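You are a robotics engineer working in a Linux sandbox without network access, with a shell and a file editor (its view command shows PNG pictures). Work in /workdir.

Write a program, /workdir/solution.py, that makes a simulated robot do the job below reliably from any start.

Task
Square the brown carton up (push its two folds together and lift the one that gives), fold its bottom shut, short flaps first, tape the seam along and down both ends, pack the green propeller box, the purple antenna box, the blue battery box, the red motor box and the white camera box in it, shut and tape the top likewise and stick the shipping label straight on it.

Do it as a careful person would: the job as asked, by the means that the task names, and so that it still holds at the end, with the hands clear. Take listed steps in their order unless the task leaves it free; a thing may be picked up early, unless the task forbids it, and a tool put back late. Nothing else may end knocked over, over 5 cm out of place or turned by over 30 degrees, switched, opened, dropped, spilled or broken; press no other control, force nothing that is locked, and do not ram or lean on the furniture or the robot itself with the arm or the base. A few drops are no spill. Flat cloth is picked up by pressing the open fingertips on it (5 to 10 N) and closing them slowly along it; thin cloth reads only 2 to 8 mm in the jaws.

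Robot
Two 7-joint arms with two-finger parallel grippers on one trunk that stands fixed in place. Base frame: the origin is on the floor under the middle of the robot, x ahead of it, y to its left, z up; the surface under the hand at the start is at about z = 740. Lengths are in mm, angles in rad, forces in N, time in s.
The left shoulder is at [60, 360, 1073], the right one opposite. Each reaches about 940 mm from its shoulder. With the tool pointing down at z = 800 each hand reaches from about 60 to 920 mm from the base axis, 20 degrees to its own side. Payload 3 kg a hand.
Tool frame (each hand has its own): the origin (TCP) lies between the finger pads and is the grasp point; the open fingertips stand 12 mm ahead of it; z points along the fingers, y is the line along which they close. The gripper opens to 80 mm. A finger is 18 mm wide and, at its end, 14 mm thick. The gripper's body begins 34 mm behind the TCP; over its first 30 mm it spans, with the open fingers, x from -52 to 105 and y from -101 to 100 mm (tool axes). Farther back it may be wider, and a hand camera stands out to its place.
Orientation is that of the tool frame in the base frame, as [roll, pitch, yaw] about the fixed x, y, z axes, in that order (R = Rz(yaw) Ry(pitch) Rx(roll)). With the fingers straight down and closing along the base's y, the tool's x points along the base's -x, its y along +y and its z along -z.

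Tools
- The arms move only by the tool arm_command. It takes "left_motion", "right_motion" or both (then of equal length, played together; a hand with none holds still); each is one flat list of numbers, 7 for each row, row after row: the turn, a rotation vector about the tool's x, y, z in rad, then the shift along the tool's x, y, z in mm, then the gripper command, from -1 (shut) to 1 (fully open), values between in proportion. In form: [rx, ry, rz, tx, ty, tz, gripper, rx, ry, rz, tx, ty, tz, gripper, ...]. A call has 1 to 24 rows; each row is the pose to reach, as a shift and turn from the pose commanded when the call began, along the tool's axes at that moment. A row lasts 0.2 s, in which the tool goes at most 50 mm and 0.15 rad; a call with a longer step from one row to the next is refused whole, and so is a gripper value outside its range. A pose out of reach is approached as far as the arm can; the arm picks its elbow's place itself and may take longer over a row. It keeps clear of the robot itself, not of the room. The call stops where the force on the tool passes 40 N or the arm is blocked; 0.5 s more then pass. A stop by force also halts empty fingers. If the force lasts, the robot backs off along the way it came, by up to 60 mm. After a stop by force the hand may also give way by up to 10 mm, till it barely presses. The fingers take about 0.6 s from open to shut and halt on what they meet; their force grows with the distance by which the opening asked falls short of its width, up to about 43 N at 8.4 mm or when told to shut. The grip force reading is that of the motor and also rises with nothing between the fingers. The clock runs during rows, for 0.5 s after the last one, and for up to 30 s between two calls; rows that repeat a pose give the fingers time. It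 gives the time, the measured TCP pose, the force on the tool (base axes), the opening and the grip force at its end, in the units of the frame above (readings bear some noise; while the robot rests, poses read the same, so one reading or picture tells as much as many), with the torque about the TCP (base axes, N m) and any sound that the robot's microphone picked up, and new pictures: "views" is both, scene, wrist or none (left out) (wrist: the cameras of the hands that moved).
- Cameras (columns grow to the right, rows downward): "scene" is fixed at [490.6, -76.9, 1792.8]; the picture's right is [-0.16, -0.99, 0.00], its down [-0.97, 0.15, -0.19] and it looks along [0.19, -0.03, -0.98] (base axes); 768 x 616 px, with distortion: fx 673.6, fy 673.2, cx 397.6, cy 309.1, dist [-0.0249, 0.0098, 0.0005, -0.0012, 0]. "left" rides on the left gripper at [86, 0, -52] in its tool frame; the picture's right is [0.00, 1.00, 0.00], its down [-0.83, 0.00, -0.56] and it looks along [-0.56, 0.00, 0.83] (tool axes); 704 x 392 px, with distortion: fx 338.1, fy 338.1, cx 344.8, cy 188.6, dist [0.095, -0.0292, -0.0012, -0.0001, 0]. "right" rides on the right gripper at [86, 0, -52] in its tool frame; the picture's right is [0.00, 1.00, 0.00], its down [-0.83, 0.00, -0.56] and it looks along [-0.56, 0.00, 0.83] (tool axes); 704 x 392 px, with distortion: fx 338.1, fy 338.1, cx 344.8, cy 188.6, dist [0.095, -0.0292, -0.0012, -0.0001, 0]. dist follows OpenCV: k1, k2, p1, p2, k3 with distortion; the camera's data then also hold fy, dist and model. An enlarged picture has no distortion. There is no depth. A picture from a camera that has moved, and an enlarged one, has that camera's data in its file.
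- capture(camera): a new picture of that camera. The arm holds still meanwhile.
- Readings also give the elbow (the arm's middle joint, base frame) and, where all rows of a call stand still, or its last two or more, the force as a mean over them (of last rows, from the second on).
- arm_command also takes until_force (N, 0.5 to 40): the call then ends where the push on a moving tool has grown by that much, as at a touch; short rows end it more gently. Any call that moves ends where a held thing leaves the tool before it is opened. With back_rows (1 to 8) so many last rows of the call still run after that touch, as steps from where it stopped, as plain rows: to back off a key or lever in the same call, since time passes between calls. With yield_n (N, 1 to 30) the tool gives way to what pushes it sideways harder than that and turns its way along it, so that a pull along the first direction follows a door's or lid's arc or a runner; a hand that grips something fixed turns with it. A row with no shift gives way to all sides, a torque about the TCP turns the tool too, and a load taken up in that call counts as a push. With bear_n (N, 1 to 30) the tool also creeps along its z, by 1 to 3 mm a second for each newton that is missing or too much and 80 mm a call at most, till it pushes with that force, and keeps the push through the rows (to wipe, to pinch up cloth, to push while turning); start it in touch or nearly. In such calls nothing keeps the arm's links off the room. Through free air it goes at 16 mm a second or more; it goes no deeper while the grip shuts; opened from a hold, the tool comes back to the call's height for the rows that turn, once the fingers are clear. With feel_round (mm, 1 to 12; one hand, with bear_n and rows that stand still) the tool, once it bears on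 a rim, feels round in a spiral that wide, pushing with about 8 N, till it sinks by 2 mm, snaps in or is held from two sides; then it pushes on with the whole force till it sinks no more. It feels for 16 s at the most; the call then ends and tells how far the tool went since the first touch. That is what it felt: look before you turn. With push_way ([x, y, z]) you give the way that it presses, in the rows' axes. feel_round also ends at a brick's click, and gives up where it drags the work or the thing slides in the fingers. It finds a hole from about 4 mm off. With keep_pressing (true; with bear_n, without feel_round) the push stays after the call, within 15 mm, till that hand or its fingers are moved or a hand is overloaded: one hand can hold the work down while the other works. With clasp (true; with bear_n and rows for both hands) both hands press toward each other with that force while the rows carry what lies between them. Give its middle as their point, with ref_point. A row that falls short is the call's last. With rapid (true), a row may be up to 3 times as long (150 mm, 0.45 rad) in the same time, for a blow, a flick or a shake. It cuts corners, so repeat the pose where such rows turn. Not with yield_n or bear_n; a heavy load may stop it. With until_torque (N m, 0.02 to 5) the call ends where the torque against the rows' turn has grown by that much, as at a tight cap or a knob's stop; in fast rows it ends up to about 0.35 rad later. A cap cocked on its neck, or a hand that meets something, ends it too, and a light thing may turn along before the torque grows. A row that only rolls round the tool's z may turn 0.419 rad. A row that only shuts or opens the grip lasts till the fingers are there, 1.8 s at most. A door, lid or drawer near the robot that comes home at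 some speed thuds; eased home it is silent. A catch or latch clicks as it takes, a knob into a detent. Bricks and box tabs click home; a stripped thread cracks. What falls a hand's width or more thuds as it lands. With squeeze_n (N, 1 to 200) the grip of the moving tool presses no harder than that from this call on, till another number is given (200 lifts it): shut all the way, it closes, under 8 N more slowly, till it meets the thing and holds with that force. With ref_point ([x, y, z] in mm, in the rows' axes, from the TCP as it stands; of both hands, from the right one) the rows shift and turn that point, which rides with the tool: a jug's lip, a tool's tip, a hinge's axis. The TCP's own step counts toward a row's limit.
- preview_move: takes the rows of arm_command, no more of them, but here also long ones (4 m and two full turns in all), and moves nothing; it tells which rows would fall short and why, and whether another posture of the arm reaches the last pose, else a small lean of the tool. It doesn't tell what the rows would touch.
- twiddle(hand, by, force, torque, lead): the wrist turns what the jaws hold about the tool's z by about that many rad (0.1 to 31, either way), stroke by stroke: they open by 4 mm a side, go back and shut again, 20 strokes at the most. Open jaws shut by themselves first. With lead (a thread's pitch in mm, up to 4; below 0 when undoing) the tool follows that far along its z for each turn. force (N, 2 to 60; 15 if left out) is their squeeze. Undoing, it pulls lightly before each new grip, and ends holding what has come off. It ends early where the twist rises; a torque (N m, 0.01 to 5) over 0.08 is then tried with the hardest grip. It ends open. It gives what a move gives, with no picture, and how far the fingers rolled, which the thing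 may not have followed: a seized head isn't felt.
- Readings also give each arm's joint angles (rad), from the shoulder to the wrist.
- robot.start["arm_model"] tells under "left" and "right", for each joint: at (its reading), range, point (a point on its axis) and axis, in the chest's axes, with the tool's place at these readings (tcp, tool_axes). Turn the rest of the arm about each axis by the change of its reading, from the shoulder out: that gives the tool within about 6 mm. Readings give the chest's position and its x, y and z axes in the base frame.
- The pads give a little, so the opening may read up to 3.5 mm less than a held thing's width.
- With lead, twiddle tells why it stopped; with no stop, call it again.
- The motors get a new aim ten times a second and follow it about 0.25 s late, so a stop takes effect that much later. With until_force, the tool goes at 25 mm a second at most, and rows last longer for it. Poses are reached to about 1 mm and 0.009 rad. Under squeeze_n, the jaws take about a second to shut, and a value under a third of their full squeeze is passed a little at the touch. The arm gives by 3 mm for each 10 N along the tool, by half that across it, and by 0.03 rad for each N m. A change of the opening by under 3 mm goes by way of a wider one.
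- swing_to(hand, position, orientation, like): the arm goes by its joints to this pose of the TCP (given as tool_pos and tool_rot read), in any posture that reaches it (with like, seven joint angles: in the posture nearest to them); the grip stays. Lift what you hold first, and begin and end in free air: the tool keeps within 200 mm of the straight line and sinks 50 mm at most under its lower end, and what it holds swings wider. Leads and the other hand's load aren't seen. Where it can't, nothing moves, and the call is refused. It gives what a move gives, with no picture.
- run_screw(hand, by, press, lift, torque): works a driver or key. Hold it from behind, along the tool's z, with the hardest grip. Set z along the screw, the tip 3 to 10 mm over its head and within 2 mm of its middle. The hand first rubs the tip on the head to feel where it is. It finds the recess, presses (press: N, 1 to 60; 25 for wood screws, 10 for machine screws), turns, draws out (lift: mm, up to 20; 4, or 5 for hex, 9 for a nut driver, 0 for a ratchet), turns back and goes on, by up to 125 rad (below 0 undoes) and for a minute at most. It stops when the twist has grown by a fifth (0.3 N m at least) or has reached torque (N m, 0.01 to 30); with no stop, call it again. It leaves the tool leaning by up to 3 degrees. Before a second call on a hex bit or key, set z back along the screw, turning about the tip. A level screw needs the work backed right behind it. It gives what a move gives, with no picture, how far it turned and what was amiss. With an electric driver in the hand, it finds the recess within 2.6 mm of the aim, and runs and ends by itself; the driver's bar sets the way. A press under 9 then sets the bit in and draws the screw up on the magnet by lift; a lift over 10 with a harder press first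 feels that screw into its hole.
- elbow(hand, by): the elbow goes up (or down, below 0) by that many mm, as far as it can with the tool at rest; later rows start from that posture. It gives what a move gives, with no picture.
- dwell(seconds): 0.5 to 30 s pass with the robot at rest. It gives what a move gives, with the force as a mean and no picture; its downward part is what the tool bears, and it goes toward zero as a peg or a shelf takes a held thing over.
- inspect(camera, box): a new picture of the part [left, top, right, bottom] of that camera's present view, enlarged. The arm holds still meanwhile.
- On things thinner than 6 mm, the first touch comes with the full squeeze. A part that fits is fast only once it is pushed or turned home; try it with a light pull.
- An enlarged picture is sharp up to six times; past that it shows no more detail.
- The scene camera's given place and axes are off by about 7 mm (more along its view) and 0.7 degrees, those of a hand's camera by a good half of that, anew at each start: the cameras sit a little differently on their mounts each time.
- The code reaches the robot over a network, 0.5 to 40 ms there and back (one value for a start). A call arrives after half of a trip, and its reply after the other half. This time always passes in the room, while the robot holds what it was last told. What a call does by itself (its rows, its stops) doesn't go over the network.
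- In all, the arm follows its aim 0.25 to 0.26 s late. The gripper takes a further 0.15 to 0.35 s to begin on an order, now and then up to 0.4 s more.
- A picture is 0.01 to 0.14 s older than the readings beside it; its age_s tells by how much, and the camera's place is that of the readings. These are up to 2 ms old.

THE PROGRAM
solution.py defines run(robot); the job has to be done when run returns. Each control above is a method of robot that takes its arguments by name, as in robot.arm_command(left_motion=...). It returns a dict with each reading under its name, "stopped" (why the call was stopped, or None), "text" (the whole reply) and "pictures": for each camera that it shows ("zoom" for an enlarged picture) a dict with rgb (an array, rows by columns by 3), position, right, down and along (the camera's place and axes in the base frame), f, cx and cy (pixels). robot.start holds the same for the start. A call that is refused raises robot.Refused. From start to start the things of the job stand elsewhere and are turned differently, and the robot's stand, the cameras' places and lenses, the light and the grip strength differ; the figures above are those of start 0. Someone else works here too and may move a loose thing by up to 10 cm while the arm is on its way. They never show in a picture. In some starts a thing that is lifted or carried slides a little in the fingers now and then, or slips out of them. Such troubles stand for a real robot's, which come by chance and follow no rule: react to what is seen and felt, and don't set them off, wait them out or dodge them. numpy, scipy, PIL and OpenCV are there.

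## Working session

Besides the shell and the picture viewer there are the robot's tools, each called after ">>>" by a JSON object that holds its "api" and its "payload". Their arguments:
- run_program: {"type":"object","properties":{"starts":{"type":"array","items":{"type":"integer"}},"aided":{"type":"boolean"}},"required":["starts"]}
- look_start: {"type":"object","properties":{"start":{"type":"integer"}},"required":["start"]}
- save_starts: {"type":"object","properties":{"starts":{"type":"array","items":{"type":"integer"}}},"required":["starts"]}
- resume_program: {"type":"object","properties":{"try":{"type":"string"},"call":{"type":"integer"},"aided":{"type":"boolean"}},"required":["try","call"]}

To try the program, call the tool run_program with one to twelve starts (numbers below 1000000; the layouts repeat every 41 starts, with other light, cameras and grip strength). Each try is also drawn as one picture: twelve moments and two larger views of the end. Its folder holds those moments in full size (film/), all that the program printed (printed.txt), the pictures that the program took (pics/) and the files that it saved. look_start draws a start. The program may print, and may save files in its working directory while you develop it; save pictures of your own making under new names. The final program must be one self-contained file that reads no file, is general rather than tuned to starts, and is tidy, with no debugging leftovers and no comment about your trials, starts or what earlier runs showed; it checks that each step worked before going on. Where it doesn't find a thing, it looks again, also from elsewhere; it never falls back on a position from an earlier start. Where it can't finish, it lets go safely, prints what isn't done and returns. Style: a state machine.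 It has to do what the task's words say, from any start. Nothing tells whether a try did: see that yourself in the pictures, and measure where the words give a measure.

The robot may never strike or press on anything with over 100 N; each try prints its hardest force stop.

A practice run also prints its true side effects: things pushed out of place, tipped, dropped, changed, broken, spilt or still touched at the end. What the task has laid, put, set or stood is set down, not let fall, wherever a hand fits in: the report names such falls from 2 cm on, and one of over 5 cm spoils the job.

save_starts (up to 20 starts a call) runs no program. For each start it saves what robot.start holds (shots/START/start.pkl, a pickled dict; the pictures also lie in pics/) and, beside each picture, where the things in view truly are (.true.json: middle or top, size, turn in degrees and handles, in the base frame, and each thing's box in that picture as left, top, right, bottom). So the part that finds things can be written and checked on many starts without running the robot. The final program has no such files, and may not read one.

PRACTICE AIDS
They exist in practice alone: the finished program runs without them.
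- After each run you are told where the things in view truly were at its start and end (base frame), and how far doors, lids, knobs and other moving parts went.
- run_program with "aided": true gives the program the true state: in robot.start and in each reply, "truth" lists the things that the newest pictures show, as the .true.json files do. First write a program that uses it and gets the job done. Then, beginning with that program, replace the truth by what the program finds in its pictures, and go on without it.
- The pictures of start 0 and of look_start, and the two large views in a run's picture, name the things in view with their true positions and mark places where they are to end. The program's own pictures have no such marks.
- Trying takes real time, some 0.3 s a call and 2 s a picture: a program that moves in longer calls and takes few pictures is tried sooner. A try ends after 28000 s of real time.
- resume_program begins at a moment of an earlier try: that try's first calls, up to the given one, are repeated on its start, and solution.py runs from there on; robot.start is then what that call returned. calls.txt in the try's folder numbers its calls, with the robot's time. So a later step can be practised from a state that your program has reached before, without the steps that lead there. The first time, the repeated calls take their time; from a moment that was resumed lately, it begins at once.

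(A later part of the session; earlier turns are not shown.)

```bash
cd /workdir; cat dev/base0.py; for f in e5 e6 e11; do echo "#### $f"; cat dev/$f.py; done
```

```text
import numpy as np, cv2, json, pickle, os, sys, time
from scipy.spatial.transform import Rotation as Rot, Slerp
np.set_printoptions(precision=2, suppress=True, linewidth=200)
def unit(v):
    v=np.asarray(v,float); return v/np.linalg.norm(v)
def frame(z,x):
    z=unit(z); x=np.asarray(x,float); x=unit(x-z*(x@z)); return np.column_stack([x,np.cross(z,x),z])
def rot(axis,deg): return Rot.from_rotvec(unit(axis)*np.radians(deg)).as_matrix()
DOWN=np.diag([-1.,1,-1])
Z=np.array([0,0,1.]);X=np.array([1.,0,0]);Y=np.array([0,1.,0])
class Arms:
    def __init__(s,robot):
        s.r=robot; s.last=robot.start; s.grip={h:np.clip(robot.start[h+'_opening']/40-1,-1,1) for h in('left','right')}
        s.cmd={h:s.pose(h) for h in('left','right')}
    def pose(s,h):
        return np.array(s.last[h+'_tool_pos'],float),Rot.from_euler('xyz',s.last[h+'_tool_rot']).as_matrix()
    def force(s,h): return np.array(s.last[h+'_contact_force'])
    def path(s,h,pts,step=40,turn=.13):
        p,R=s.cmd[h]; g=s.grip[h]; out=[]
        for w in pts:
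            q=p if w[0] is None else np.array(w[0],float); Q=R if w[1] is None else w[1]
            g2=g if len(w)<3 or w[2] is None else w[2]/40-1
            rv=Rot.from_matrix(R.T@Q).as_rotvec()
            n=max(1,int(np.ceil(max(np.linalg.norm(q-p)/step,np.linalg.norm(rv)/turn))))
            for i in range(1,n+1): out.append((p+(q-p)*i/n,R@Rot.from_rotvec(rv*i/n).as_matrix(),g2))
            p,R,g=q,Q,g2
        return out
    def play(s,rows,views='none',**kw):
        n=max(len(v) for v in rows.values())
        rows={h:v+[v[-1]]*(n-len(v)) for h,v in rows.items()}
        for a in range(0,n,24):
            args={}
            for h,v in rows.items():
                p,R=s.cmd[h]; m=[]
                for q,Q,g in v[a:a+24]:
                    m+=list(Rot.from_matrix(R.T@Q).as_rotvec())+list(R.T@(q-p))+[g]
                args[h+'_motion']=[float(x) for x in m]
            if a+24>=n and views!='none': args['views']=views
            s.last=s.r.arm_command(**args,**kw)
            for h,v in rows.items():
                q,Q,g=v[a:a+24][-1]; s.grip[h]=g
                s.cmd[h]=(q,Q)
                e=np.linalg.norm(s.pose(h)[0]-q)
                if e>12 and not s.last['stopped']: print('SHORT',h,round(e),np.array(s.last[h+'_joint angles']),s.last['text'][:200].replace('\n',' '))
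                if s.last['stopped'] or 'bear_n' in kw or 'yield_n' in kw: s.cmd[h]=s.pose(h)
            if s.last['stopped']: print('STOP',s.last['stopped'][:75]); break
        return s.last
    def go(s,h,*pts,step=40,turn=.13,keep=False,**kw):
        if not keep: s.cmd[h]=s.pose(h)
        return s.play({h:s.path(h,pts,step,turn)},**kw)
    def both(s,l,r,step=40,turn=.13,keep=False,**kw):
        if not keep: s.cmd={h:s.pose(h) for h in s.cmd}
        return s.play({'left':s.path('left',l,step,turn),'right':s.path('right',r,step,turn)},**kw)
    def swing(s,h,p,R,like=None):
        kw={} if like is None else {'like':[float(x) for x in like]}
        s.last=s.r.swing_to(hand=h,position=[float(x) for x in p],orientation=[float(x) for x in Rot.from_matrix(R).as_euler('xyz')],**kw)
        s.cmd[h]=s.pose(h)
    def show(s,tag=''):
        for h in('left','right'):
            print(tag,h,np.array(s.last[h+'_tool_pos']),'err',s.pose(h)[0]-s.cmd[h][0],'F',s.force(h),'op',s.last[h+'_opening'],'q',np.array(s.last[h+'_joint angles']))
    def look(s,h,eye,target,upv):
        # camera at eye, looking at target
        al=unit(np.array(target,float)-eye); dn=np.array(upv,float); dn=unit(dn-al*(dn@al)); rt=np.cross(dn,al)
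        C=np.column_stack([rt,dn,al]); Ct=np.column_stack([[0,1,0],unit([-.827,0,-.562]),unit([-.562,0,.827])])
        R=C@Ct.T; return np.array(eye,float)-R@np.array([86,0,-52.]),R
def things(rep):
    t=rep.get('truth'); 
    return t
def T(rep):
    return {t['name'].replace('brown carton','c'):t for t in rep.get('truth') or []}
def snap(robot,cam='scene',tag='',keys=()):
    r=robot.capture(camera=cam); t=T(r); s=''
    import hashlib; open('truth.jsonl','a').write(json.dumps([hashlib.md5(r['pictures'][cam]['rgb'].tobytes()).hexdigest(),r.get('truth')])+'\n')
    for n,v in t.items():
        if 'now' in v: s+=' %s=%g'%(''.join(w[0] for w in n.split()[1:]),v['now'])
        elif n=='c' or 'tape' in n and 'gun' not in n or 'gun' in n and 'gun' in keys or 'label' in n and 'label' in keys: s+=' [%s %s y%g t%s]'%(n,v.get('centre'),v.get('yaw'),v.get('tilt'))
    print('SNAP',tag,s); return t
def tip(p,R,x=0,y=0,z=12):
    return np.array(p,float)-R@np.array([x,y,z],float),R
def Fs(A,tag="",hs=("left","right")):
    print(tag,'t=%.1f'%A.last['time'],' '.join('%s %s F%s T%s o%.1f'%(h[0].upper(),np.array(A.last[h+'_tool_pos']),A.force(h),np.array(A.last[h+'_torque']),A.last[h+'_opening']) for h in hs),A.last.get('sound',''))
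RR=rot(Z,90)@DOWN; RL=rot(Z,-90)@DOWN
SG={'left':1,'right':-1}
def side(h,a,psi=0):
    return rot(Y,psi)@rot(X,-SG[h]*a)@(RR if h=='left' else RL)
def carry(A,c0,az0,c1,az1,half,psi0=0,psi1=0,lift=15,a=68):
    def P(h,c,gap,psi,az,op=60):
        W=rot(Z,az-90)
        return tip(c+W@Y*SG[h]*(half+gap),W@side(h,a,psi),9)+(op,)
    def to(seq,**kw): A.both([P('left',*q) for q in seq],[P('right',*q) for q in seq],**kw)
    to([(c0+[0,0,150],50,psi0,az0),(c0,30,psi0,az0)])
    to([(c0,20,psi0,az0)])
    to([(c0,-4,psi0,az0)],step=6,keep=True); Fs(A,'clasp')
    up=np.array([0,0,lift])
    to([(c0+up+(c1-c0)*t,-4,psi0+(psi1-psi0)*t,az0+(az1-az0)*t) for t in np.linspace(0,1,14)]+[(c1+[0,0,8],-4,psi1,az1)],keep=True)
    to([(c1,-4,psi1,az1)],keep=True,step=4); Fs(A,'down')
    to([(c1,20,psi1,az1),(c1+[0,0,150],60,psi1,az1)],keep=True,step=20)
def gunpose(roller,d,m,grip=-50):
    m=np.radians(m); xg=-Z*np.cos(m)+d*np.sin(m); yg=-Z*np.sin(m)-d*np.cos(m); G=np.column_stack([xg,yg,np.cross(xg,yg)])
    return roller+G@[grip-142,-17.6+51,0], G@DOWN
def tapes(t):
    for n,v in t.items():
        if 'tape' in n: print('   ',{k:w for k,w in v.items() if k!='box'})
def ccentre(t):
    v=t['c inside']; return np.array([v['top'][0],v['top'][1],0.]),v['yaw']
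def yawop(A,c0,c1,top,reach=76.8,lift=6):
    def P(c,a,z,op): W=rot(Z,a); return c+W@[-reach,0,0]+Z*z,W@RR,op
    z=top-13
    A.go('left',P(c0,0,z+80,50)); A.go('left',P(c0,0,z+35,50)); A.go('left',P(c0,0,z,50),step=15)
    A.go('left',*[P(c0,0,z,0)]*4,keep=True); Fs(A,'grip')
    A.go('left',*[P(c0+(c1-c0)*t,-90*t,z+lift,0) for t in np.linspace(0,1,19)],P(c1,-90,z,0),keep=True); Fs(A,'set'); snap(A.r)
    A.go('left',*[P(c1,-90,z,40)]*4,P(c1,-90,z+80,40),keep=True)
def longs(A,c,W,hz):
    def P(h,th,r,off=0,up=0,a=65):
        s=SG[h]; t=np.radians(th)
        d=np.array([0,-s*np.sin(t),np.cos(t)]); n=np.array([0,s*np.cos(t),np.sin(t)])
        return tip(c+Z*(hz+up)+W@(Y*s*76.8+d*r+n*(1.8+off)),W@side(h,a),-9)+(6,)
    def to(seq,**kw):
        A.both([P('left',*q) for q in seq],[P('right',*q) for q in seq],**kw); Fs(A,str(seq[-1])); t=snap(A.r); return t
    to([(0,45,70,90),(0,45,30)])
    to([(0,45,15)])
    to([(t,45) for t in range(0,91,10)],keep=True,step=15)
    to([(70,45),(45,45),(30,45,15),(0,45,60,60)],keep=True)
def getgun(A,gc,yaw):
    G=rot(Z,yaw); g=np.array([*gc,769.])+G@[-50,-17.6,0]
    A.swing('right',g+[0,0,200],G@DOWN,like=[-.1,.2,0,2.2,0,.8,0])
    A.go('right',(g+[0,0,60],G@DOWN,60)); A.go('right',(g+[0,0,15],G@DOWN,60)); A.go('right',(g,G@DOWN,60))
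    A.go('right',*[(g,G@DOWN,0)]*5,keep=True)
    A.go('right',(g+[0,0,280],G@DOWN),keep=True,step=30)

def centre(t):
    v=t['c']; W=rot(Z,v['yaw']); c=np.array(v['centre'],float); up=c[2]<830; c[2]=0
    c+=W@np.array([3.2,-76.8 if up else -76.8,0]) if up else W@np.array([3.2,-76.8,0])
    return c,rot(Z,(v['yaw']+90)%180-90)
def tape(A,c,W,top,held=False):
    d=-W@X; c=np.array([c[0],c[1],top]); L=108.6
    def H(z,op=80,s=80): return tip(c+d*s+Z*z,W@DOWN)+(op,)
    st={'f0':np.array([0,0,-4.4])}
    def G(*seq,**kw):
        A.go('right',*[gunpose(c+d*a+Z*b,d,m) for a,b,m in seq+(seq[-1],)*3],**kw)
        p,R=A.pose('right'); r=p+R@[-192,-33.4,0]-c; F=A.force('right')-st['f0']
        print(np.round(seq[-1],1),'roller %.1f %.1f N %.1f up %.1f o %.1f'%(r@d,r[2],F@d,F[2],A.last['right_opening']),A.last.get('sound') or '')
        return F@d,F[2]
    if not held:
        G((-150,90,5))
        A.go('left',H(110));A.go('left',H(65)); A.go('left',H(8),H(-9),keep=True,step=8); Fs(A,'hold',['left']); snap(A.r)
    G((-140,30,2),(-136,-58,2)); G((-128,-58,2)); st['f0']=A.force('right')
    a=-128
    while a<-104:
        a+=3
        if G((a,-58,2),keep=True)[0]<-3: break
    G((a,-12,2),keep=True,step=6)
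    ds=a+L+5; b=9
    G((a,0,2),(a+3,8,2),(-L+ds+7,b,2),keep=True,step=5)
    def bear(s,m,b,want,k):
        for i in range(5):
            f=G((s+ds,b,m),keep=True,step=12,turn=.06)[1]
            b-=np.clip((want-f)/k,-2.5,2.5)
            if f>want*.55: break
        return b
    for s in (-101,-70,-38,-5): b=bear(s,2,b,9,2.5)
    p,R=A.pose('left'); A.go('left',(p+[0,0,30],R),step=10)
    def H2(z,out=0): return tip(c+W@[10,55+out,z],W@side('left',65),-9)+(50,)
    A.go('left',(p+W@[-20,120,60],R),H2(50,60),H2(20)); A.go('left',H2(10)); A.go('left',H2(-10),keep=True,step=5); Fs(A,'hold2',['left'])
    for s,m in ((25,-14),(50,-28),(76,-40),(102,-50)): b=bear(s,m,b,np.interp(m,[-50,0],[6,9]),2)
    G((L+ds+6,b+1,-50),(L+ds+18,b,-50),(L+ds+18,b-24,-50),keep=True,step=4)
    e=14
    while e>0:
        e-=2
        if G((L+ds+e,b-24,-50),keep=True,step=4)[0]>2.5: break
    for z in (-38,-52,-66):
        n,u=G((L+ds+e,b+z,-50),keep=True,step=6); e-=np.clip((4-n)/1.2,-2,2)
    for m in (-43,-36,-29): G((L+ds+e+2,b-66,m),keep=True,turn=.04)
    G((L+ds+35,b-66,-29),keep=True,step=6)
    A.go('left',H2(20),H2(80,60),keep=True); A.r.capture(camera='left')
    A.go('left',A.look('left',c+[-120,230,40],c+[-120,0,-20],-Z)); A.r.capture(camera='left')
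    A.go('left',H2(120,160))
    G((L+45,-20,-26),(L+45,90,-10),keep=True)
def putgun(A,gc,yaw):
    G=rot(Z,yaw); g=np.array([*gc,769.])+G@[-50,-17.6,0]
    A.go('right',(g+[-60,60,340],None),(g+[0,0,280],G@DOWN),(g+[0,0,30],G@DOWN)); A.go('right',(g+[0,0,10],G@DOWN)); Fs(A,'gun',['right'])
    A.go('right',(g-[0,0,5],G@DOWN),keep=True,step=2,until_force=5); Fs(A,'gun down',['right'])
    A.go('right',*[(None,None,60)]*4,(g+[0,0,200],G@DOWN,60))
def flippose(h,c,gap,W,psi,op=60):
    a=np.interp(abs(psi),[0,180],[68,122])
    return tip(c+W@Y*SG[h]*(78.6+gap+9*abs(np.cos(np.radians(a)))),W@side(h,a,psi))+(op,)
def flip(A,c0,W0,c1,W1,sg):
    c0=np.array([c0[0],c0[1],851.]); c1=np.array([c1[0],c1[1],808.])
    def to(seq,**kw): A.both([flippose('left',*q) for q in seq],[flippose('right',*q) for q in seq],**kw)
    for h in ('left','right'): A.swing(h,*flippose(h,c0+Z*150,70,W0,sg*180)[:2],like=LIKE[h])
    to([(c0+Z*60,40,W0,sg*180),(c0,30,W0,sg*180)]); to([(c0,18,W0,sg*180)]); A.show()
    to([(c0,-4,W0,sg*180)],step=6,keep=True); Fs(A,'clasp')
    sl=Slerp([0,1],Rot.from_matrix([W0,W1])); u0=np.r_[c0[:2],925]; u1=np.r_[c1[:2],925]
    to([(u0,-4,W0,sg*180)]+[(u0+(u1-u0)*t,-4,sl(t).as_matrix(),sg*180*(1-t)) for t in np.linspace(0,1,12)[1:]],keep=True,step=25); Fs(A,'air'); snap(A.r)
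    to([(c1+Z*10,-4,W1,0)],keep=True,step=25); to([(c1,-4,W1,0)],keep=True,step=4); Fs(A,'down')
    to([(c1,20,W1,0),(c1+Z*200,50,W1,0)],keep=True,step=20)
def flappose(h,c,W,hz,th,r,a,inner,off=0,op=6):
    s=SG[h]; t=np.radians(th); e=np.array([0,s*np.sin(t),np.cos(t)]); n=np.array([0,s*np.cos(t),-np.sin(t)])*(-1 if inner else 1)
    R=side(h,a)
    return tip(np.array([c[0],c[1],hz])+W@(Y*s*76.8+e*r+n*(1.8+9*abs(R[:,0]@n)+off)),W@R)+(op,)
def openlongs(A,c,W,far=150):
    def to(seq,**kw):
        A.both([flappose('left',c,W,844,*q) for q in seq],[flappose('right',c,W,844,*q) for q in seq],**kw); Fs(A,str(seq[-1][:2])); return snap(A.r)
    to([(0,150,45,1,20,40),(0,100,45,1,20,40)]); to([(0,68,45,1,20,40)])
    to([(t,np.interp(t,[0,45,90],[68,62,54]),45,1,0,40) for t in range(0,91,10)],keep=True,step=15)
    to([(t,54,45,1,0,40) for t in range(100,far+1,10)],keep=True,step=15)
    to([(t,54,45,1,0,40) for t in range(far,50,-15)]+[(40,150,45,1,0,40)],keep=True)
LIKE={'left':[.21,.6,.51,1.83,1.64,.43,-2.43],'right':[-.17,.5,.03,1.98,1.01,1.25,-2.53]}
BOX={'green':(36,104,24),'purple':(28,88,26),'blue':(38,72,32),'red':(44,44,34),'white':(40,40,32)}
def packone(A,name,xy,yaw,c,W,px,py,e,beta):
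    w,l,h=BOX[name]
    n=4 if w==l else 2
    az=min(((yaw+90+k*360/n+180)%360-180 for k in range(n)),key=abs)
    B=rot(Z,az); R=B@rot(Y,beta)@DOWN
    g=np.array([*xy,740+h])+B@[e,0,0]-Z*0
    g=g-Z*(11 if beta==0 else 12)-R[:,2]*12
    A.go('left',(np.r_[g[:2],1000],R,w+30),(g-R[:,2]*45,R,w+30)); A.go('left',(g-R[:,2]*20,R)); A.go('left',(g,R),step=10)
    A.go('left',*[(g,R,0)]*4,keep=True,squeeze_n=25)
    up=c+W@[px,py,1000]
    A.go('left',(np.r_[g[:2],1000],R),(up,W@DOWN),keep=True); A.go('left',(up,W@DOWN),(up,None),(up,None),(up,None)); Fs(A,name,['left'])
    A.go('left',(c+W@[px,py,900],W@DOWN),(c+W@[px,py,850],W@DOWN),step=25)
    A.go('left',(c+W@[px,py,811],W@DOWN),keep=True,step=5,until_force=5); Fs(A,'low',['left']); t=T(A.r.capture(camera='left')); print('   ',[(v['centre'],v.get('tilt')) for k,v in t.items() if name in k])
    A.go('left',*[(None,None,w+8)]*4); p,R=A.pose('left'); A.go('left',(p+Z*150,R),step=25); print(A.last.get('sound'))
    t=snap(A.r,'left'); print('   ',[(k[:4],v['centre'],v.get('tilt')) for k,v in t.items() if ' box' in k])
def topshorts(A,c,W,hz=840,a=22):
    def P(h,i,z,roll=15):
        s=-SG[h]; R=rot(Y,roll*s)@side(h,a); y=40*np.sign(R[0,1])*-s
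        return tip(np.r_[c[:2],hz]+W@np.array([s*(106.8-i),0,z]),W@R,-9,y)+(80,)
    def to(seq,**kw):
        A.both([P('left',*q) for q in seq],[P('right',*q) for q in seq],**kw); Fs(A,str(seq[-1])); return snap(A.r)
    to([(-60,140),(-35,45)]); A.show()
    to([(-25,45),(0,42),(20,32),(29,15),(29,0)],keep=True,step=12)
    to([(29,-12),(22,-26,10)],keep=True,step=8)
    to([(14,-27,6),(7,-27,3)],keep=True,step=5)
    to([(20,-25,10),(29,-10),(29,20),(20,100),(-60,140)],keep=True,step=15)
def raiselongs(A,c,W,hz=844):
    def to(seq,**kw):
        A.both([flappose('left',c,W,hz,*q) for q in seq],[flappose('right',c,W,hz,*q) for q in seq],**kw); Fs(A,str(seq[-1][:2])); return snap(A.r)
    to([(50,170,65,0),(100,105,65,0)]); to([(108,60,65,0)],step=15)
    to([(t,58,65,0) for t in range(100,39,-10)],keep=True,step=15)
    to([(t,np.interp(t,[-50,40],[45,58]),65,0) for t in range(30,-91,-10)],keep=True,step=15)
    to([(-70,45,65,0),(-45,45,65,0),(-20,45,65,0),(20,60,65,0),(45,130,65,0)],keep=True)

def shift(A,c0,W0,c1,W1):
    c0=np.r_[c0[:2],808.]; c1=np.r_[c1[:2],808.]
    def to(seq,**kw): A.both([flippose('left',*q) for q in seq],[flippose('right',*q) for q in seq],**kw)
    to([(c0+Z*60,45,W0,0),(c0,30,W0,0)]); to([(c0,18,W0,0)])
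    to([(c0,-5,W0,0)],step=6,keep=True); Fs(A,'clasp')
    to([(c0+Z*8,-5,W0,0),(c1+Z*8,-5,W1,0)],keep=True,step=25); Fs(A,'air'); to([(c1,-5,W1,0)],keep=True,step=4); Fs(A,'down')
    to([(c1,20,W1,0),(c1+Z*200,50,W1,0)],keep=True,step=20)

def shift(A,c0,W0,c1,W1):
    c0=np.r_[c0[:2],808.]; c1=np.r_[c1[:2],808.]
    def to(seq,**kw): A.both([flippose('left',*q) for q in seq],[flippose('right',*q) for q in seq],**kw)
    to([(c0+Z*60,45,W0,0),(c0,30,W0,0)]); to([(c0,18,W0,0)])
    to([(c0,-5,W0,0)],step=6,keep=True); Fs(A,'clasp')
    to([(c0+Z*8,-5,W0,0),(c1+Z*8,-5,W1,0)],keep=True,step=25); Fs(A,'air'); to([(c1,-5,W1,0)],keep=True,step=4); Fs(A,'down')
    to([(c1,20,W1,0),(c1+Z*200,50,W1,0)],keep=True,step=20)
def hand(az,beta=0): return rot(Z,az)@rot(Y,beta)@DOWN
def azof(R): return np.degrees(np.arctan2(R[1,1],R[0,1]))-90
def turnto(A,p,az,beta=0,op=None):
    a0=(azof(A.pose('left')[1])+260)%360-260; p0=A.pose('left')[0]
    A.go('left',*[(p0+(np.array(p)-p0)*t,hand(a0+(az-a0)*t,beta*t),op) for t in (.25,.5,.75,1)],step=48,turn=.145)
def stage(A,name,xy,az,xy1,az1):
    w,l,h=BOX[name]; z=740+h-4
    turnto(A,[*xy,940],az,0,w+30); snap(A.r,'left'); A.go('left',([*xy,z+40],hand(az))); A.go('left',([*xy,z],hand(az)),step=20); A.go('left',*[(None,None,0)]*4,keep=True,squeeze_n=20)
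    A.go('left',([*xy,850],hand(az))); turnto(A,[*xy1,850],az1); A.go('left',([*xy1,z+12],hand(az1))); A.go('left',([*xy1,z+1],hand(az1)),step=6)
    A.go('left',*[(None,None,w+20)]*4,([*xy1,900],None))
def pack2(A,name,xy,az,px,py,paz,beta,over=13,e=0):
    w,l,h=BOX[name]; B=rot(Z,az); R=hand(az,beta)
    if beta: g=np.array([*xy,740+h])+B@[l/2,0,0]-R@[-4,0,12-over]
    else: g=np.array([*xy,740+h+12-over])+B@[e,0,0]
    turnto(A,np.r_[(g-R[:,2]*120)[:2],960],az,beta,w+24); snap(A.r,'left')
    A.go('left',(g-R[:,2]*70,R)); snap(A.r,'left');  A.go('left',(g-R[:,2]*25,R)); A.go('left',(g,R),step=10)
    A.go('left',*[(g,R,0)]*5,keep=True,squeeze_n=25); snap(A.r,'left')
    A.go('left',(np.r_[g[:2],1000],R),keep=True); c,W=centre(snap(A.r)); a=azof(W@DOWN)+paz; R=hand(a)
    turnto(A,c+W@[px,py,1000],a); snap(A.r,'left'); Fs(A,name,['left'])
    A.go('left',(c+W@[px,py,930],R),step=25); snap(A.r,'left'); A.go('left',(c+W@[px,py,850],R),step=25)
    A.go('left',(c+W@[px,py,812],R),keep=True,step=5,until_force=4); Fs(A,'low',['left']); t=T(A.r.capture(camera='left')); print('   ',[(v['centre'],v.get('tilt')) for k,v in t.items() if name in k])
    A.go('left',*[(None,None,w+5)]*4); p,R=A.pose('left'); A.go('left',(p+Z*170,R),step=25); print(A.last.get('sound'))
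    t=snap(A.r,'left'); print('   ',[(k[:4],(W.T@(v['centre']-c)).round().tolist(),v.get('tilt')) for k,v in t.items() if name in k])
#### e5
def turn(A,c0,W0,c1,W1,z0,z1):
    # c0: contact centre at start, c1: at end
    def P(h,c,gap,psi,W,op=60):
        return tip(c+W@Y*SG[h]*(108.6+gap),W@side(h,68,psi),9)+(op,)
    def to(seq,**kw): A.both([P('left',*q) for q in seq],[P('right',*q) for q in seq],**kw)
    A.both([(A.pose('left')[0]+[0,20,150],None)],[(A.pose('right')[0]+[0,-20,100],None)])
    to([(c0+[0,0,150],50,-45,W0),(c0,30,-45,W0)])
    to([(c0,20,-45,W0)])
    to([(c0,-4,-45,W0)],step=6,keep=True); Fs(A,'clasp')
    up=np.array([0,0,70.]); sl=Slerp([0,1],Rot.from_matrix([W0,W1]))
    to([(c0+up+(c1-c0)*t,-4,-45+90*t,sl(t).as_matrix()) for t in np.linspace(0,1,14)]+[(c1+[0,0,10],-4,45,W1)],keep=True)
    to([(c1,-4,45,W1)],keep=True,step=4); Fs(A,'down')
    to([(c1,20,45,W1),(c1+[0,0,150],80,45,W1)],keep=True,step=20)
def shorts(A,c,W,depth):
    def P(h,i,z):
        s=SG[h]
        return tip(c+W@np.array([0,s*(106.8-i),z]),W@rot(X,-15*s)@DOWN,0,-s*40)+(80,)
    def to(seq,**kw):
        A.both([P('left',*q) for q in seq],[P('right',*q) for q in seq],**kw); Fs(A,str(seq[-1])); return snap(A.r)
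    to([(-60,120),(-40,45)]); A.show()
    to([(-25,45)])
    to([(0,42),(20,32),(29,15),(29,0)],keep=True,step=12); A.show()
    for z in range(-10,-depth-1,-5): to([(29,z)],keep=True,step=6)
    to([(29,20),(20,100),(-60,120)],keep=True,step=20)
def run(robot):
    A=Arms(robot); Fs(A)
    turn(A,np.array([459,-196.5,860.]),rot(Z,3),np.array([520+41,-196.5,865.5]),np.eye(3),0,0)
    t=snap(robot)
    c=(np.array(t['c left wall']['centre'])+t['c right wall']['centre'])/2; c[2]=913; W=rot(Z,t['c']['yaw']+90); print(c)
    shorts(A,c,W,30)
#### e6
def shorts(A,c,W):
    def P(h,i,z,roll=15):
        s=SG[h]
        return tip(c+W@np.array([0,s*(106.8-i),z]),W@rot(X,-roll*s)@DOWN,0,-s*40)+(80,)
    def to(seq,**kw):
        A.both([P('left',*q) for q in seq],[P('right',*q) for q in seq],**kw); Fs(A,str(seq[-1])); return snap(A.r)
    to([(29,60)]); to([(29,30)]); A.show()
    to([(29,-15),(24,-30,10)],keep=True,step=8)
    for i in (18,14,10,7): to([(i,-32,np.interp(i,[7,24],[2,10]))],keep=True,step=6)
    to([(20,-25,10),(29,-10),(29,20),(20,100),(-60,120)],keep=True,step=15)
def longs(A,c,W):
    def P(h,th,r,off=0,up=0,y0=5,a=42,op=50):
        s=SG[h]; t=np.radians(th)
        d=np.array([-s*np.sin(t),0,np.cos(t)]); n=np.array([s*np.cos(t),0,np.sin(t)])
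        return tip(c+W@(X*s*76.8+Y*s*y0+Z*(4+up)+d*r+n*(1.8+off)),W@side(h,a),-9,op/2+14)+(op,)
    def to(seq,**kw):
        A.both([P('left',*q) for q in seq],[P('right',*q) for q in seq],**kw); Fs(A,str(seq[-1])); t=snap(A.r); return t
    to([(0,60,30,90,90),(0,60,25,40)])
    to([(0,60,15)]); A.show()
    to([(0,60,10)])
    for th in (10,20,35,50,70,85,90):
        t=to([(th-d,np.interp(th,[0,50,90],[60,55,42])) for d in (8,4,0)],keep=True,step=15)
        if A.last['stopped'] or abs(A.force('left')[0])>12: break
    if th>60: to([(70,45),(50,55),(30,58),(10,60,5),(0,60,20,40,60)],keep=True,step=15)
    else: to([(0,60,20),(0,60,20,40,60)])
def run(robot):
    A=Arms(robot); Fs(A)
    c=np.array([519.5,-193.5,913]); W=np.eye(3)
    shorts(A,c,W)
    longs(A,c,W)
#### e11
def run(robot):
    A=Arms(robot); Fs(A)
    def P(c,a,z,op): W=rot(Z,a); return c+W@[-76.8,0,0]+Z*z,W@RR,op
    c0=np.array([519.5,-192,0]); c1=np.array([597,-200,0.]); z=980; an=-82
    A.go('left',P(c0,0,z+80,50)); A.go('left',P(c0,0,z+35,50)); A.go('left',P(c0,0,z,50),step=15)
    A.go('left',*[P(c0,0,z,0)]*4,keep=True)
    A.go('left',*[P(c0+(c1-c0)*t,an*t,z+6,0) for t in np.linspace(0,1,19)],P(c1,an,z,0),keep=True)
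    A.go('left',*[P(c1,an,z,40)]*4,P(c1,an,z+80,40),keep=True)
    c,yaw=ccentre(snap(robot)); print(c,yaw); W=rot(Z,(yaw+90)%180-90)
    longs(A,c,W,917)
    c,yaw=ccentre(snap(robot)); print(c,yaw); W=rot(Z,(yaw+90)%180-90)
    A.go('right',(A.pose('right')[0]+[0,-50,60],None))
    getgun(A,(625,-505),19)
    tape(A,c,W,919)
    c[2]=919
    A.go('right',gunpose(c+[-50,-250,100],-X,15))
    A.go('left',A.look('left',c+[-200,170,120],c+[-80,0,-20],-Z)); robot.capture(camera='left'); snap(robot)
```

```bash
cd /workdir; for f in e18 e19 e22 e23 e24; do echo "#### $f"; cat dev/$f.py; done; cat runs/038_start21/printed.txt | cut -c1-220 | tail -70
```

```text
#### e18
def closetop(A,c,W,hz=839,y0=45):
    c=np.r_[c[:2],hz]; az=azof(W@DOWN)-90; R=hand(az,-10)
    def S(h,i,z,roll=15):
        s=-SG[h]; Q=rot(Y,roll*s)@(RL if h=='left' else RR); y=40*np.sign(Q[0,1])*-s
        return tip(c+W@np.array([s*(106.8-i),0,z]),W@Q,0,y)+(80,)
    def two(seq,**kw):
        A.both([S('left',*q) for q in seq],[S('right',*q) for q in seq],**kw); Fs(A,str(seq[-1])); return snap(A.r)
    turnto(A,S('left',-50,150)[0],az,0,80)
    two([(-50,140),(-35,50)]); A.show()
    two([(-25,50),(0,45),(20,32),(29,15),(29,0)],keep=True,step=12)
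    two([(29,-9)],keep=True,step=5)
    two([(29,20),(20,60),(0,110)],keep=True,step=15)
    def P(x,z): return tip(c+W@[x,y0,z],R)+(80,)
    def to(seq,tag,**kw): A.go('left',*seq,**kw); Fs(A,tag,['left']); snap(A.r)
    def flap(h,extra):
        def go(seq,**kw):
            A.go(h,*[flappose(h,c,W,843,*q) for q in seq],**kw); Fs(A,str(seq[-1][:2])); return snap(A.r)
        go([(60,170,65,0),(100,105,65,0)]); go([(108,60,65,0)],step=15)
        go([(t,62,65,0) for t in range(100,29,-10)],keep=True,step=15)
        go([(t,62,65,0) for t in range(20,-1,-10)],keep=True,step=15)
        go([(t,np.interp(t,[-50,0],[45,62]),65,0) for t in range(-10,-41,-10)],keep=True,step=15)
        go([(t,45,65,0) for t in range(-50,-91,-10)],keep=True,step=15)
    A.swing('right',*flappose('right',c,W,843,60,190,65,0)[:2],like=[-.63,.12,-.04,2.47,.98,1.41,.5])
    to([P(0,110),P(0,60)],'mid'); snap(A.r,'left'); to([P(0,50),P(0,1)],'hold',step=12); snap(A.r,'left')
    flap('right',0)
    A.go('left',P(0,60),tip(c+W@[0,160,130],R)+(6,)); snap(A.r)
    A.swing('left',*flappose('left',c,W,843,60,190,65,0)[:2],like=[-.27,.47,.62,2.1,1.15,.98,.79])
    flap('left',0)
    for seq in [(-70,45,65,0),(-50,45,65,0)],[(-35,45,65,0)],[(-20,45,65,0)],[(20,60,65,0),(45,130,65,0)]:
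        A.both([flappose('left',c,W,843,*q) for q in seq],[flappose('right',c,W,843,*q) for q in seq]); Fs(A); snap(A.r)
def run(robot):
    A=Arms(robot)
    c,W=centre(snap(robot)); print(c)
    closetop(A,c,W)
    c,W=centre(snap(robot)); print(c)
    shift(A,c,W,np.array([592,-200]),rot(Z,8))
    c,W=centre(snap(robot)); print(c)
    A.go('right',(A.pose('right')[0]+[0,-50,60],None))
    getgun(A,(623,-503),19)
#### e19
def longs2(A,c,W,hz):
    c=np.r_[c[:2],hz]
    def P(h,th,r,off=0,up=0,a=65):
        s=SG[h]; t=np.radians(th)
        d=np.array([0,-s*np.sin(t),np.cos(t)]); n=np.array([0,s*np.cos(t),np.sin(t)])
        return tip(c+Z*up+W@(X*82+Y*s*76.8+d*r+n*(1.8+off)),W@side(h,a),-9)+(6,)
    def to(seq,**kw):
        A.both([P('left',*q) for q in seq],[P('right',*q) for q in seq],**kw); Fs(A,str(seq[-1])); t=snap(A.r); return t
    to([(0,45,70,90),(0,45,30)]); A.show()
    to([(0,45,15)])
    to([(t,45) for t in range(0,91,10)]+[(90,45,-2)],keep=True,step=15)
    A.go('left',*[P('left',*q) for q in [(70,45),(45,45),(20,45),(0,45,15),(0,45,60,90)]],keep=True); snap(A.r)
    def H(th,off=0,up=0):
        t=np.radians(th); return tip(c+W@[-80,76.8-37*np.sin(t)+(1.8+off)*np.cos(t)-40,37*np.cos(t)+(1.8+off)*np.sin(t)+up],W@DOWN)+(80,)
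    A.go('left',H(0,30,110),H(0,8,70)); A.show(); snap(A.r,'left'); A.go('left',H(0,8,0)); snap(A.r)
    A.go('left',*[H(t) for t in range(0,91,10)],H(90,0,-7),keep=True,step=8); Fs(A,'hold1'); snap(A.r); snap(A.r,'left')
    A.go('right',P('right',90,45,15),P('right',0,45,70,110)); Fs(A); snap(A.r)
def run(robot):
    A=Arms(robot)
    c,W=centre(snap(robot)); print(c)
    longs2(A,c,W,843)
    c,W=centre(snap(robot)); print(c)
    getgun(A,(623,-503),19)
    A.go('right',gunpose(np.r_[c[:2],846+90]+W@X*150,-W@X,5)); Fs(A)
    tape(A,c,W,845,held=True)
    putgun(A,(623,-503),19)
    snap(robot)
#### e22
def run(robot):
    A=Arms(robot); A.grip['right']=-1
    c,W=centre(snap(robot)); print(c); az=azof(W@DOWN)
    d=-W@X; c=np.array([c[0],c[1],845.]); L=108.6
    st={'f0':np.array([0,0,-4.4])}
    def G(*seq,**kw):
        A.go('right',*[gunpose(c+d*a+Z*b,d,m) for a,b,m in seq+(seq[-1],)*3],**kw)
        return rep(seq[-1])
    def rep(tag):
        p,R=A.pose('right'); r=p+R@[-192,-33.4,0]-c; F=A.force('right')-st['f0']
        print(np.round(tag,1),'t %.1f roller %.1f %.1f N %.1f up %.1f o %.1f g %.1f'%(A.last['time'],r@d,r[2],F@d,F[2],A.last['right_opening'],A.last['right_grasp_force']),A.last.get('sound') or '')
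        return F@d,F[2]
    def bear(shift,way,n,rows=6,still=3):
        p,R=A.pose('right'); m=[]
        for i in list(range(1,rows+1))+[rows]*still: m+=[0,0,0]+list(R.T@shift*i/rows)+[-1]
        A.last=robot.arm_command(right_motion=[float(x) for x in m],bear_n=n,push_way=[float(x) for x in R.T@way])
        rep([n]); 
    G((-100,40,2),(-100,18,2)); G((-100,17,2)); st['f0']=A.force('right'); print(st['f0'])
    bear(0*d,-Z,1); print(A.last['text'][:600])
    bear(0*d,-Z,1)
    for n in (1,2,3,4,5,6):
        bear(0*d,-Z,n); bear(16*d,-Z,n); robot.capture(camera='right')
    G((-4,60,2),(-100,150,2),(-100,150,2))
    p,R=A.pose('left'); A.go('left',(p+[0,0,60],R),(p+[-50,250,150],R))
    p,R=A.pose('right'); A.go('right',(p+[0,-200,0],R))
    robot.capture(camera='scene')
#### e23
def lab(t): print('   ',[{k:w for k,w in v.items() if k not in('box','name','size')} for n,v in t.items() if 'label' in n and 'feeder' not in n])
def run(robot):
    A=Arms(robot); A.show()
    L=np.array([775,52,815.]); la=23; u=rot(Z,la)@X; b=35
    R=rot(Z,la)@rot(Y,b-90)@RL; zt=R[:,2]
    g=L-u*35-zt*12
    A.go('right',(np.r_[A.pose('right')[0][:2],1080],None))
    A.go('right',([700,-250,1080],rot(X,25)@RR,80)); A.go('right',([770,-130,900],rot(X,25)@RR))
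    A.go('left',(np.r_[A.pose('left')[0][:2],1080],None))
    A.swing('left',np.r_[g[:2],1060]-u*60,R,like=[.2,.3,0,2.,0,1.7,-.6]); A.show()
    def S(tag):
        Fs(A,tag,['left']); lab(T(robot.capture(camera='left'))); robot.capture(camera='right')
    A.go('left',(g-zt*50+Z*50,R,34)); A.go('left',(g-zt*50,R,34)); S('pre')
    A.go('left',(g-zt*20,R,34),(g,R,34),step=8); S('in')
    A.go('left',*[(g,R,0)]*5,keep=True,squeeze_n=200); S('pinch')
    for k,z in ((0,15),(-5,35),(5,70),(20,120)):
        A.go('left',(g-u*k+Z*z,R),keep=True,step=6); S('pull')
    robot.capture(camera='scene')
#### e24
def lab(t,c,W): print('   ',[((W.T@(v['centre']-c)).round().tolist(),v['yaw'],v['tilt'],v['foot_top_z']) for n,v in t.items() if 'label' in n and 'feeder' not in n])
def run(robot):
    A=Arms(robot); A.grip['left']=-1
    c,W=centre(snap(robot)); c[2]=845; b=48
    R=W@rot(Y,b-90)@RL
    def P(back,h,op=0): return tip(c+W@[50-back,38,h],R)+(op,)
    def S(tag):
        Fs(A,tag,['left']); lab(T(robot.capture(camera='left')),c,W); robot.capture(camera='right')
    A.go('right',([770,-130,1060],None)); A.go('right',(c+W@[20,-150,200],W@rot(X,25)@RR)); A.go('right',(c+W@[20,-110,60],W@rot(X,25)@RR))
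    A.go('left',(A.pose('left')[0]+[0,0,60],None),P(50,150)); A.go('left',P(50,85)); S('over')
    A.go('left',P(50,69),step=5,keep=True); S('touch')
    A.go('left',P(60,58),P(69,44),keep=True,step=5); S('half')
    A.go('left',P(76,30),P(80,21),P(82,15),keep=True,step=5); S('flat')
    A.go('left',*[P(82,17,10)]*4,keep=True); S('open')
    A.go('left',P(92,17,10),keep=True,step=3); S('back')
    A.go('left',P(115,20,10),keep=True,step=3); S('back')
    A.go('left',P(125,60,10),P(125,150,10),keep=True); S('up')
    robot.capture(camera='scene')
SNAP   [c [580.0, -125.0, 792.0] y8 t90] ftf=13.2 btf=28.7 bw=92.4 ltf=87.5 rtf=88.1 lw=87.6 rw=87.6
[ 593.86 -200.61    0.  ]
(0, 45, 30) t=591.8 L [656.7 -76.2 899.5] F[0.2 0.2 0.2] T[ 0.02 -0.06  0.02] o6.0 R [ 692.3 -302.4  903.5] F[-0.4  0.   0. ] T[ 0.03 -0.02 -0.02] o5.4 
SNAP   [c [580.0, -125.0, 792.0] y8 t90] ftf=13.2 btf=28.7 rtf=88.1 bw=92.4 rw=87.6 rbf=89.7 fbf=90 bbf=90
 left [656.7 -76.2 899.5] err [-2.26 -1.55 -1.73] F [0.2 0.2 0.2] op 6.0 q [-0.07  0.84  0.74  1.72  1.34  0.45  0.84]
 right [ 692.3 -302.4  903.5] err [1.14 1.34 2.27] F [-0.4  0.   0. ] op 5.4 q [-0.31  0.73  0.16  1.62  0.96  1.43  0.79]
(0, 45, 15) t=592.6 L [662.1 -89.4 901.9] F[-0.3 -0.1 -0.2] T[0.01 0.02 0.  ] o6.0 R [ 688.7 -288.5  900.4] F[-0.4  0.5  0. ] T[0.   0.02 0.01] o5.4 
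SNAP   [c [580.0, -125.0, 792.0] y8 t90] btf=28.7 ftf=13.2 rtf=88.1 bw=92.4 rw=87.6 rbf=89.7 bbf=90 ltf=87.5
(90, 45, -2) t=595.6 L [ 671.  -151.2  860.1] F[ 1.4 -0.7  4.3] T[-0.01  0.01  0.01] o5.6 R [ 681.  -226.   857.9] F[-0.8 -1.3  4.7] T[0.01 0.03 0.03] o5.4 
SNAP   [c [581.0, -126.0, 792.0] y7 t90] rtf=89.7 rw=87.6 btf=90 ftf=87.1 bw=92.4 rbf=89.7 fbf=90 ltf=89.7
SNAP   [c [581.0, -126.0, 792.0] y7 t90] rtf=89.7 rw=87.6 btf=90 bw=92.4 rbf=89.7 ftf=19 ltf=89.7 fbf=90
 left [ 506.5 -163.8  964.4] err [-1.65  1.79  2.4 ] F [0.1 0.1 0.8] op 79.5 q [ 0.54  0.56  0.4   1.6  -0.24  1.03  1.14]
 right [ 681.3 -226.3  857.9] err [0.83 1.39 1.87] F [0.3 0.7 4.9] op 5.4 q [-0.23  0.77  0.21  1.69  1.02  1.27  0.74]
SNAP   [c [581.0, -126.0, 792.0] y7 t90] rtf=89.7 rw=87.6 btf=90 bw=92.4 ftf=19 rbf=89.7 ltf=89.7 fbf=90
SNAP   [c [581.0, -126.0, 792.0] y7 t90] rtf=89.7 ltf=89.7 rw=87.6 ftf=19 btf=90 bw=92.4 lw=87.6 rbf=89.7
hold1 t=605.8 L [ 515.  -211.7  856.9] F[ 0.4  3.6 11.2] T[ 0.17 -0.01  0.06] o79.9 R [ 681.  -226.3  857.9] F[-0.2  1.3  4. ] T[ 0.02 -0.02 -0.01] o5.5 
SNAP   [c [581.0, -126.0, 792.0] y7 t90] ltf=89.7 rtf=89.7 lw=87.6 rw=87.6 btf=90 ftf=90 bw=92.4 lbf=89.7
SNAP   [c [581.0, -126.0, 792.0] y7 t90] ltf=89.7 rtf=89.7 lw=87.6 rw=87.6 btf=90 ftf=90 bw=92.4 lbf=89.7
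 t=607.6 L [ 515.1 -211.7  856.9] F[-1.4  5.1 12.6] T[ 0.15 -0.01 -0.09] o79.9 R [ 697.7 -345.  1012.9] F[0.1 0.9 0.3] T[ 0.   -0.02  0.02] o5.4 
SNAP   [c [581.0, -126.0, 792.0] y7 t90] ltf=89.7 lw=87.6 ftf=90 btf=89.9 lbf=89.7 bw=92.4 fbf=90 rtf=89.7
SNAP   [c [581.0, -126.0, 792.0] y7 t90] ltf=89.7 lw=87.6 ftf=90 btf=89.9 lbf=89.7 bw=92.4 fbf=90 rtf=89.7
[ 593.54 -201.84    0.  ]
 t=622.6 L [ 515.2 -212.   857. ] F[-0.7  1.7 12.6] T[ 0.18 -0.02 -0.02] o79.8 R [ 790.3 -175.3 1127.5] F[ 0.6 -0.5 -3.7] T[-0.02  0.06  0.  ] o21.8 
[-136  -58    2] roller -136.3 -58.4 N -0.3 up 0.3 o 21.8 
[-128  -58    2] roller -127.5 -59.2 N -0.6 up 0.3 o 21.8 
[-125  -58    2] roller -125.1 -58.1 N -0.2 up 0.2 o 21.8 
[-122  -58    2] roller -121.9 -57.9 N 0.1 up -0.3 o 21.8 
[-119  -58    2] roller -121.1 -58.2 N -1.9 up 0.6 o 21.8 
[-116  -58    2] roller -119.8 -57.8 N -3.8 up -0.5 o 22.2 
[-116  -12    2] roller -119.7 -12.6 N -2.9 up -0.4 o 22.2 
[-104.    9.    2.] roller -106.2 12.0 N -3.7 up 6.3 o 22.1 
[-103.4    9.     2. ] roller -105.9 12.1 N -3.3 up 6.8 o 22.1 
[-72.4   8.1   2. ] roller -70.8 12.4 N 0.2 up 7.5 o 21.8 
[-40.4   7.5   2. ] roller -37.9 12.3 N -0.5 up 11.8 o 21.8 
[-7.4  8.6  2. ] roller -4.0 12.1 N -1.0 up 9.8 o 21.8 
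SHORT left 20 [ 0.62  0.84  0.36  1.4  -0.32  0.97  1.2 ] time: 644.4 left_tool_pos: [515.0, -211.0, 867.0] left_tool_rot: [-3.14, -0.007, -3.002] left_contact_force: [0.1, -0.2, 0.3] left_torque: [0.0, -0.04, 0.03] left
hold2 t=651.4 L [ 595.5 -137.3  857.3] F[-1.3  2.6 15.1] T[-0.08  0.02  0.01] o50.5 
[ 22.6   9.  -14. ] roller 21.9 12.1 N -0.2 up 13.9 o 21.8 
[ 47.6  11.5 -28. ] roller 49.4 12.1 N 1.1 up 4.3 o 21.8 
[ 73.6  10.  -40. ] roller 73.8 11.9 N 0.6 up 4.8 o 21.8 
[ 99.6   9.  -50. ] roller 99.6 11.6 N 1.1 up 6.1 o 21.8 
[124.2 -14.9 -50. ] roller 124.9 -15.5 N 0.9 up -0.6 o 21.8 
[118.2 -14.9 -50. ] roller 122.4 -17.4 N 5.7 up 1.1 o 22.3 
[118.2 -28.9 -50. ] roller 122.1 -31.3 N 5.2 up -0.1 o 22.3 
[119.2 -42.9 -50. ] roller 122.4 -44.6 N 4.3 up 0.2 o 22.3 
[119.5 -56.9 -50. ] roller 122.2 -57.5 N 3.2 up 0.4 o 22.3 
[120.8 -56.9 -43. ] roller 122.1 -56.5 N 1.4 up -0.6 o 22.3 
[120.8 -56.9 -36. ] roller 124.2 -56.8 N 3.5 up -1.0 o 22.3 
[120.8 -56.9 -29. ] roller 126.5 -54.9 N 11.1 up 8.5 o 22.6 
[141.2 -56.9 -29. ] roller 142.8 -57.3 N 0.3 up 0.1 o 22.0 
STOP stopped in row 7 (left hand): the force on the tool passed its limit at 40 
[153.6  90.  -10. ] roller 154.7 89.1 N 0.6 up 0.1 o 22.3 
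gun t=695.0 R [ 580.2 -537.5  778.9] F[-0.2  0.5 -3.7] T[-0.22  0.26 -0.01] o22.3 
STOP stopped in row 8 (right hand): the force on the tool changed by as much as 
gun down t=697.3 R [ 581.5 -540.7  768.3] F[-1.2  0.5 -2.5] T[-0.03  0.03  0.08] o22.3 
SNAP   [c [581.0, -126.0, 792.0] y7 t90] ftf=90.3 rtf=90 ltf=90 btf=90.2 fbf=90 rw=87.6 bw=92.4
```

```bash
cd /workdir; ls runs/038_start21/pics | tail -30; ls runs/044_start21/pics | grep png| tail; cat dev/mk.py; cat dev/k11.py; cat dev/kin.py | head -60
```

```text
441_scene.json
441_scene.png
442_scene.json
442_scene.png
444_scene.json
444_scene.png
446_scene.json
446_scene.png
448_scene.json
448_scene.png
450_scene.json
450_scene.png
452_left.json
452_left.png
454_scene.json
454_scene.png
456_scene.json
456_scene.png
457_left.json
457_left.png
459_scene.json
459_scene.png
460_scene.json
460_scene.png
500_left.json
500_left.png
502_left.json
502_left.png
510_scene.json
510_scene.png
557_right.png
559_left.png
560_right.png
562_left.png
563_right.png
565_left.png
566_right.png
568_left.png
569_right.png
570_scene.png
import sys,cv2,numpy as np
# usage: mk.py out cols scale files...
out,cols,sc=sys.argv[1],int(sys.argv[2]),float(sys.argv[3])
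ims=[cv2.imread(f) for f in sys.argv[4:]]
H=max(i.shape[0] for i in ims);W=max(i.shape[1] for i in ims)
ims2=[]
for i,f in zip(ims,sys.argv[4:]):
    j=np.zeros((H,W,3),np.uint8);j[:i.shape[0],:i.shape[1]]=i
    cv2.putText(j,f.split('/')[-1][:-4],(5,22),0,.7,(0,255,255),2);ims2.append(j)
while len(ims2)%cols: ims2.append(np.zeros((H,W,3),np.uint8))
m=np.vstack([np.hstack(ims2[k:k+cols]) for k in range(0,len(ims2),cols)])
cv2.imwrite(out,cv2.resize(m,None,fx=sc,fy=sc,interpolation=cv2.INTER_AREA))
__name__='x'; exec(open('/workdir/dev/k9.py').read())
for c,flat in((Place(545,-200,20),Place(450,-250,0)),(Place(560,-110,22),Place(520,-150,10))):
    print('==',c)
    for (n,h),ps in phases(c,flat).items():
        ps=dense([hover(h,ps[0],c)]+ps); K=KK[h]; q0=np.array(easy_posture(h,ps[0])); q,e=K.ik(ps[0].point,ps[0].axes,q0,30,0); Q=[q]; E=[e]
        for p in ps[1:]: q,e=K.ik(p.point,p.axes,q,12,.03); Q.append(q); E.append(e)
        Q=np.array(Q); M=np.minimum(Q-K.rng[:,0],K.rng[:,1]-Q); rl=[reach_left(h,p) for p in ps]
        print(n,h[0],np.round(q0,1),np.round(Q[0],1),'err %.0f m%.2f j%d reach %d..%d'%(max(E),M.min(),M.min(0).argmin()+1,min(rl),max(rl)))
print(reach_left('right',gun_pose(-135,top_of('inverted')+12,-50).within(Place(592,-200,8))))
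import numpy as np,pickle
exec(open('/workdir/dev/base0.py').read())
M=pickle.load(open('/workdir/shots/0/start.pkl','rb'))['arm_model']
def rod(a,t):
    K=np.array([[0,-a[2],a[1]],[a[2],0,-a[0]],[-a[1],a[0],0]]); return np.eye(3)+np.sin(t)*K+(1-np.cos(t))*K@K
class K:
    def __init__(s,h):
        m=M[h]; s.at=np.array(m['at']); s.rng=np.array(m['range']); s.pt=np.array(m['point'])+[0,0,1073]; s.ax=np.array([unit(a) for a in m['axis']]); s.tcp=np.array(m['tcp'])+[0,0,1073]; s.R=np.array(m['tool_axes']).T
        s.mid=s.rng.mean(1); s.half=np.diff(s.rng)[:,0]/2
    def fk(s,q):
        R=np.eye(3);t=np.zeros(3);P=[];A=[]
        for i in range(7):
            P.append(R@s.pt[i]+t);A.append(R@s.ax[i]); r=rod(s.ax[i],q[i]-s.at[i]); t=t+R@(s.pt[i]-r@s.pt[i]); R=R@r
        return R@s.tcp+t,R@s.R,np.array(P),np.array(A)
    def ik(s,p,R,q,n=40,null=.05):
        q=np.array(q,float)
        for k in range(n):
            t,Q,P,A=s.fk(q); e=np.r_[(p-t)/300,Rot.from_matrix(R@Q.T).as_rotvec()]
            J=np.vstack([np.cross(A,t-P).T/300,A.T]); Ji=J.T@np.linalg.inv(J@J.T+1e-3*np.eye(6))
            u=(q-s.mid)/s.half; g=-null*(u**7*3+u*.1)
            d=Ji@e+(np.eye(7)-Ji@J)@g*(k<n-3); d*=min(1,.3/np.abs(d).max())
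            q=np.clip(q+d,s.rng[:,0],s.rng[:,1])
        t,Q,P,A=s.fk(q); return q,np.linalg.norm(p-t)+100*np.linalg.norm(Rot.from_matrix(R@Q.T).as_rotvec())
    def margin(s,q): return np.minimum(q-s.rng[:,0],s.rng[:,1]-q).min()
    def plan(s,poses,tries=25,top=3,seed=0):
        rg=np.random.default_rng(seed); res=[]
        for k in range(tries):
            q=s.at if k==0 else s.mid+s.half*rg.uniform(-.7,.7,7)
            q,e=s.ik(*poses[0][:2],q,60)
            if e>1: continue
            Qs=[q]
            for w in poses[1:]:
                q,e=s.ik(*w[:2],q,10,.03)
                if e>3: break
                Qs.append(q)
            else:
                el=min(s.fk(q)[2][3][2] for q in Qs)
                if el>950: res.append((min(s.margin(q) for q in Qs),el,min(s.fk(q)[2][4][2] for q in Qs),Qs))
        res.sort(key=lambda r:-r[0]); out=[]
        for r in res:
            if all(np.abs(r[3][0]-o[3][0]).max()>.6 for o in out): out.append(r)
        for r in out[:top]: print('  margin %.2f elbowz %d wristz %d'%r[:3],r[3][0],'->',r[3][len(r[3])//2],'->',r[3][-1])
        if not out: print('  none')
        return out
KK={h:K(h) for h in('left','right')}
```

```bash
cd /workdir; python dev/mk.py dev/m0.png 2 1 runs/038_start21/pics/500_left.png runs/038_start21/pics/502_left.png $(ls runs/044_start21/pics/*right.png | tail -1) $(ls runs/044_start21/pics/*left.png | tail -1); python - <<'E'
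import cv2
a=cv2.imread('/workdir/start0/pics/000_scene.png')[0:190,330:640]
cv2.imwrite('/workdir/dev/m1.png',cv2.resize(a,None,fx=3,fy=3,interpolation=cv2.INTER_CUBIC))
E
ls runs/044_start21 runs/044_start21/film
```

```text
runs/044_start21:
calls.txt
film
film.png
pics
printed.txt
solution.py
truth.jsonl

runs/044_start21/film:
00_701s.png
01_701s.png
02_726s.png
03_726s.png
04_726s.png
05_726s.png
06_747s.png
07_747s.png
08_747s.png
09_747s.png
10_747s.png
11_747s.png
```

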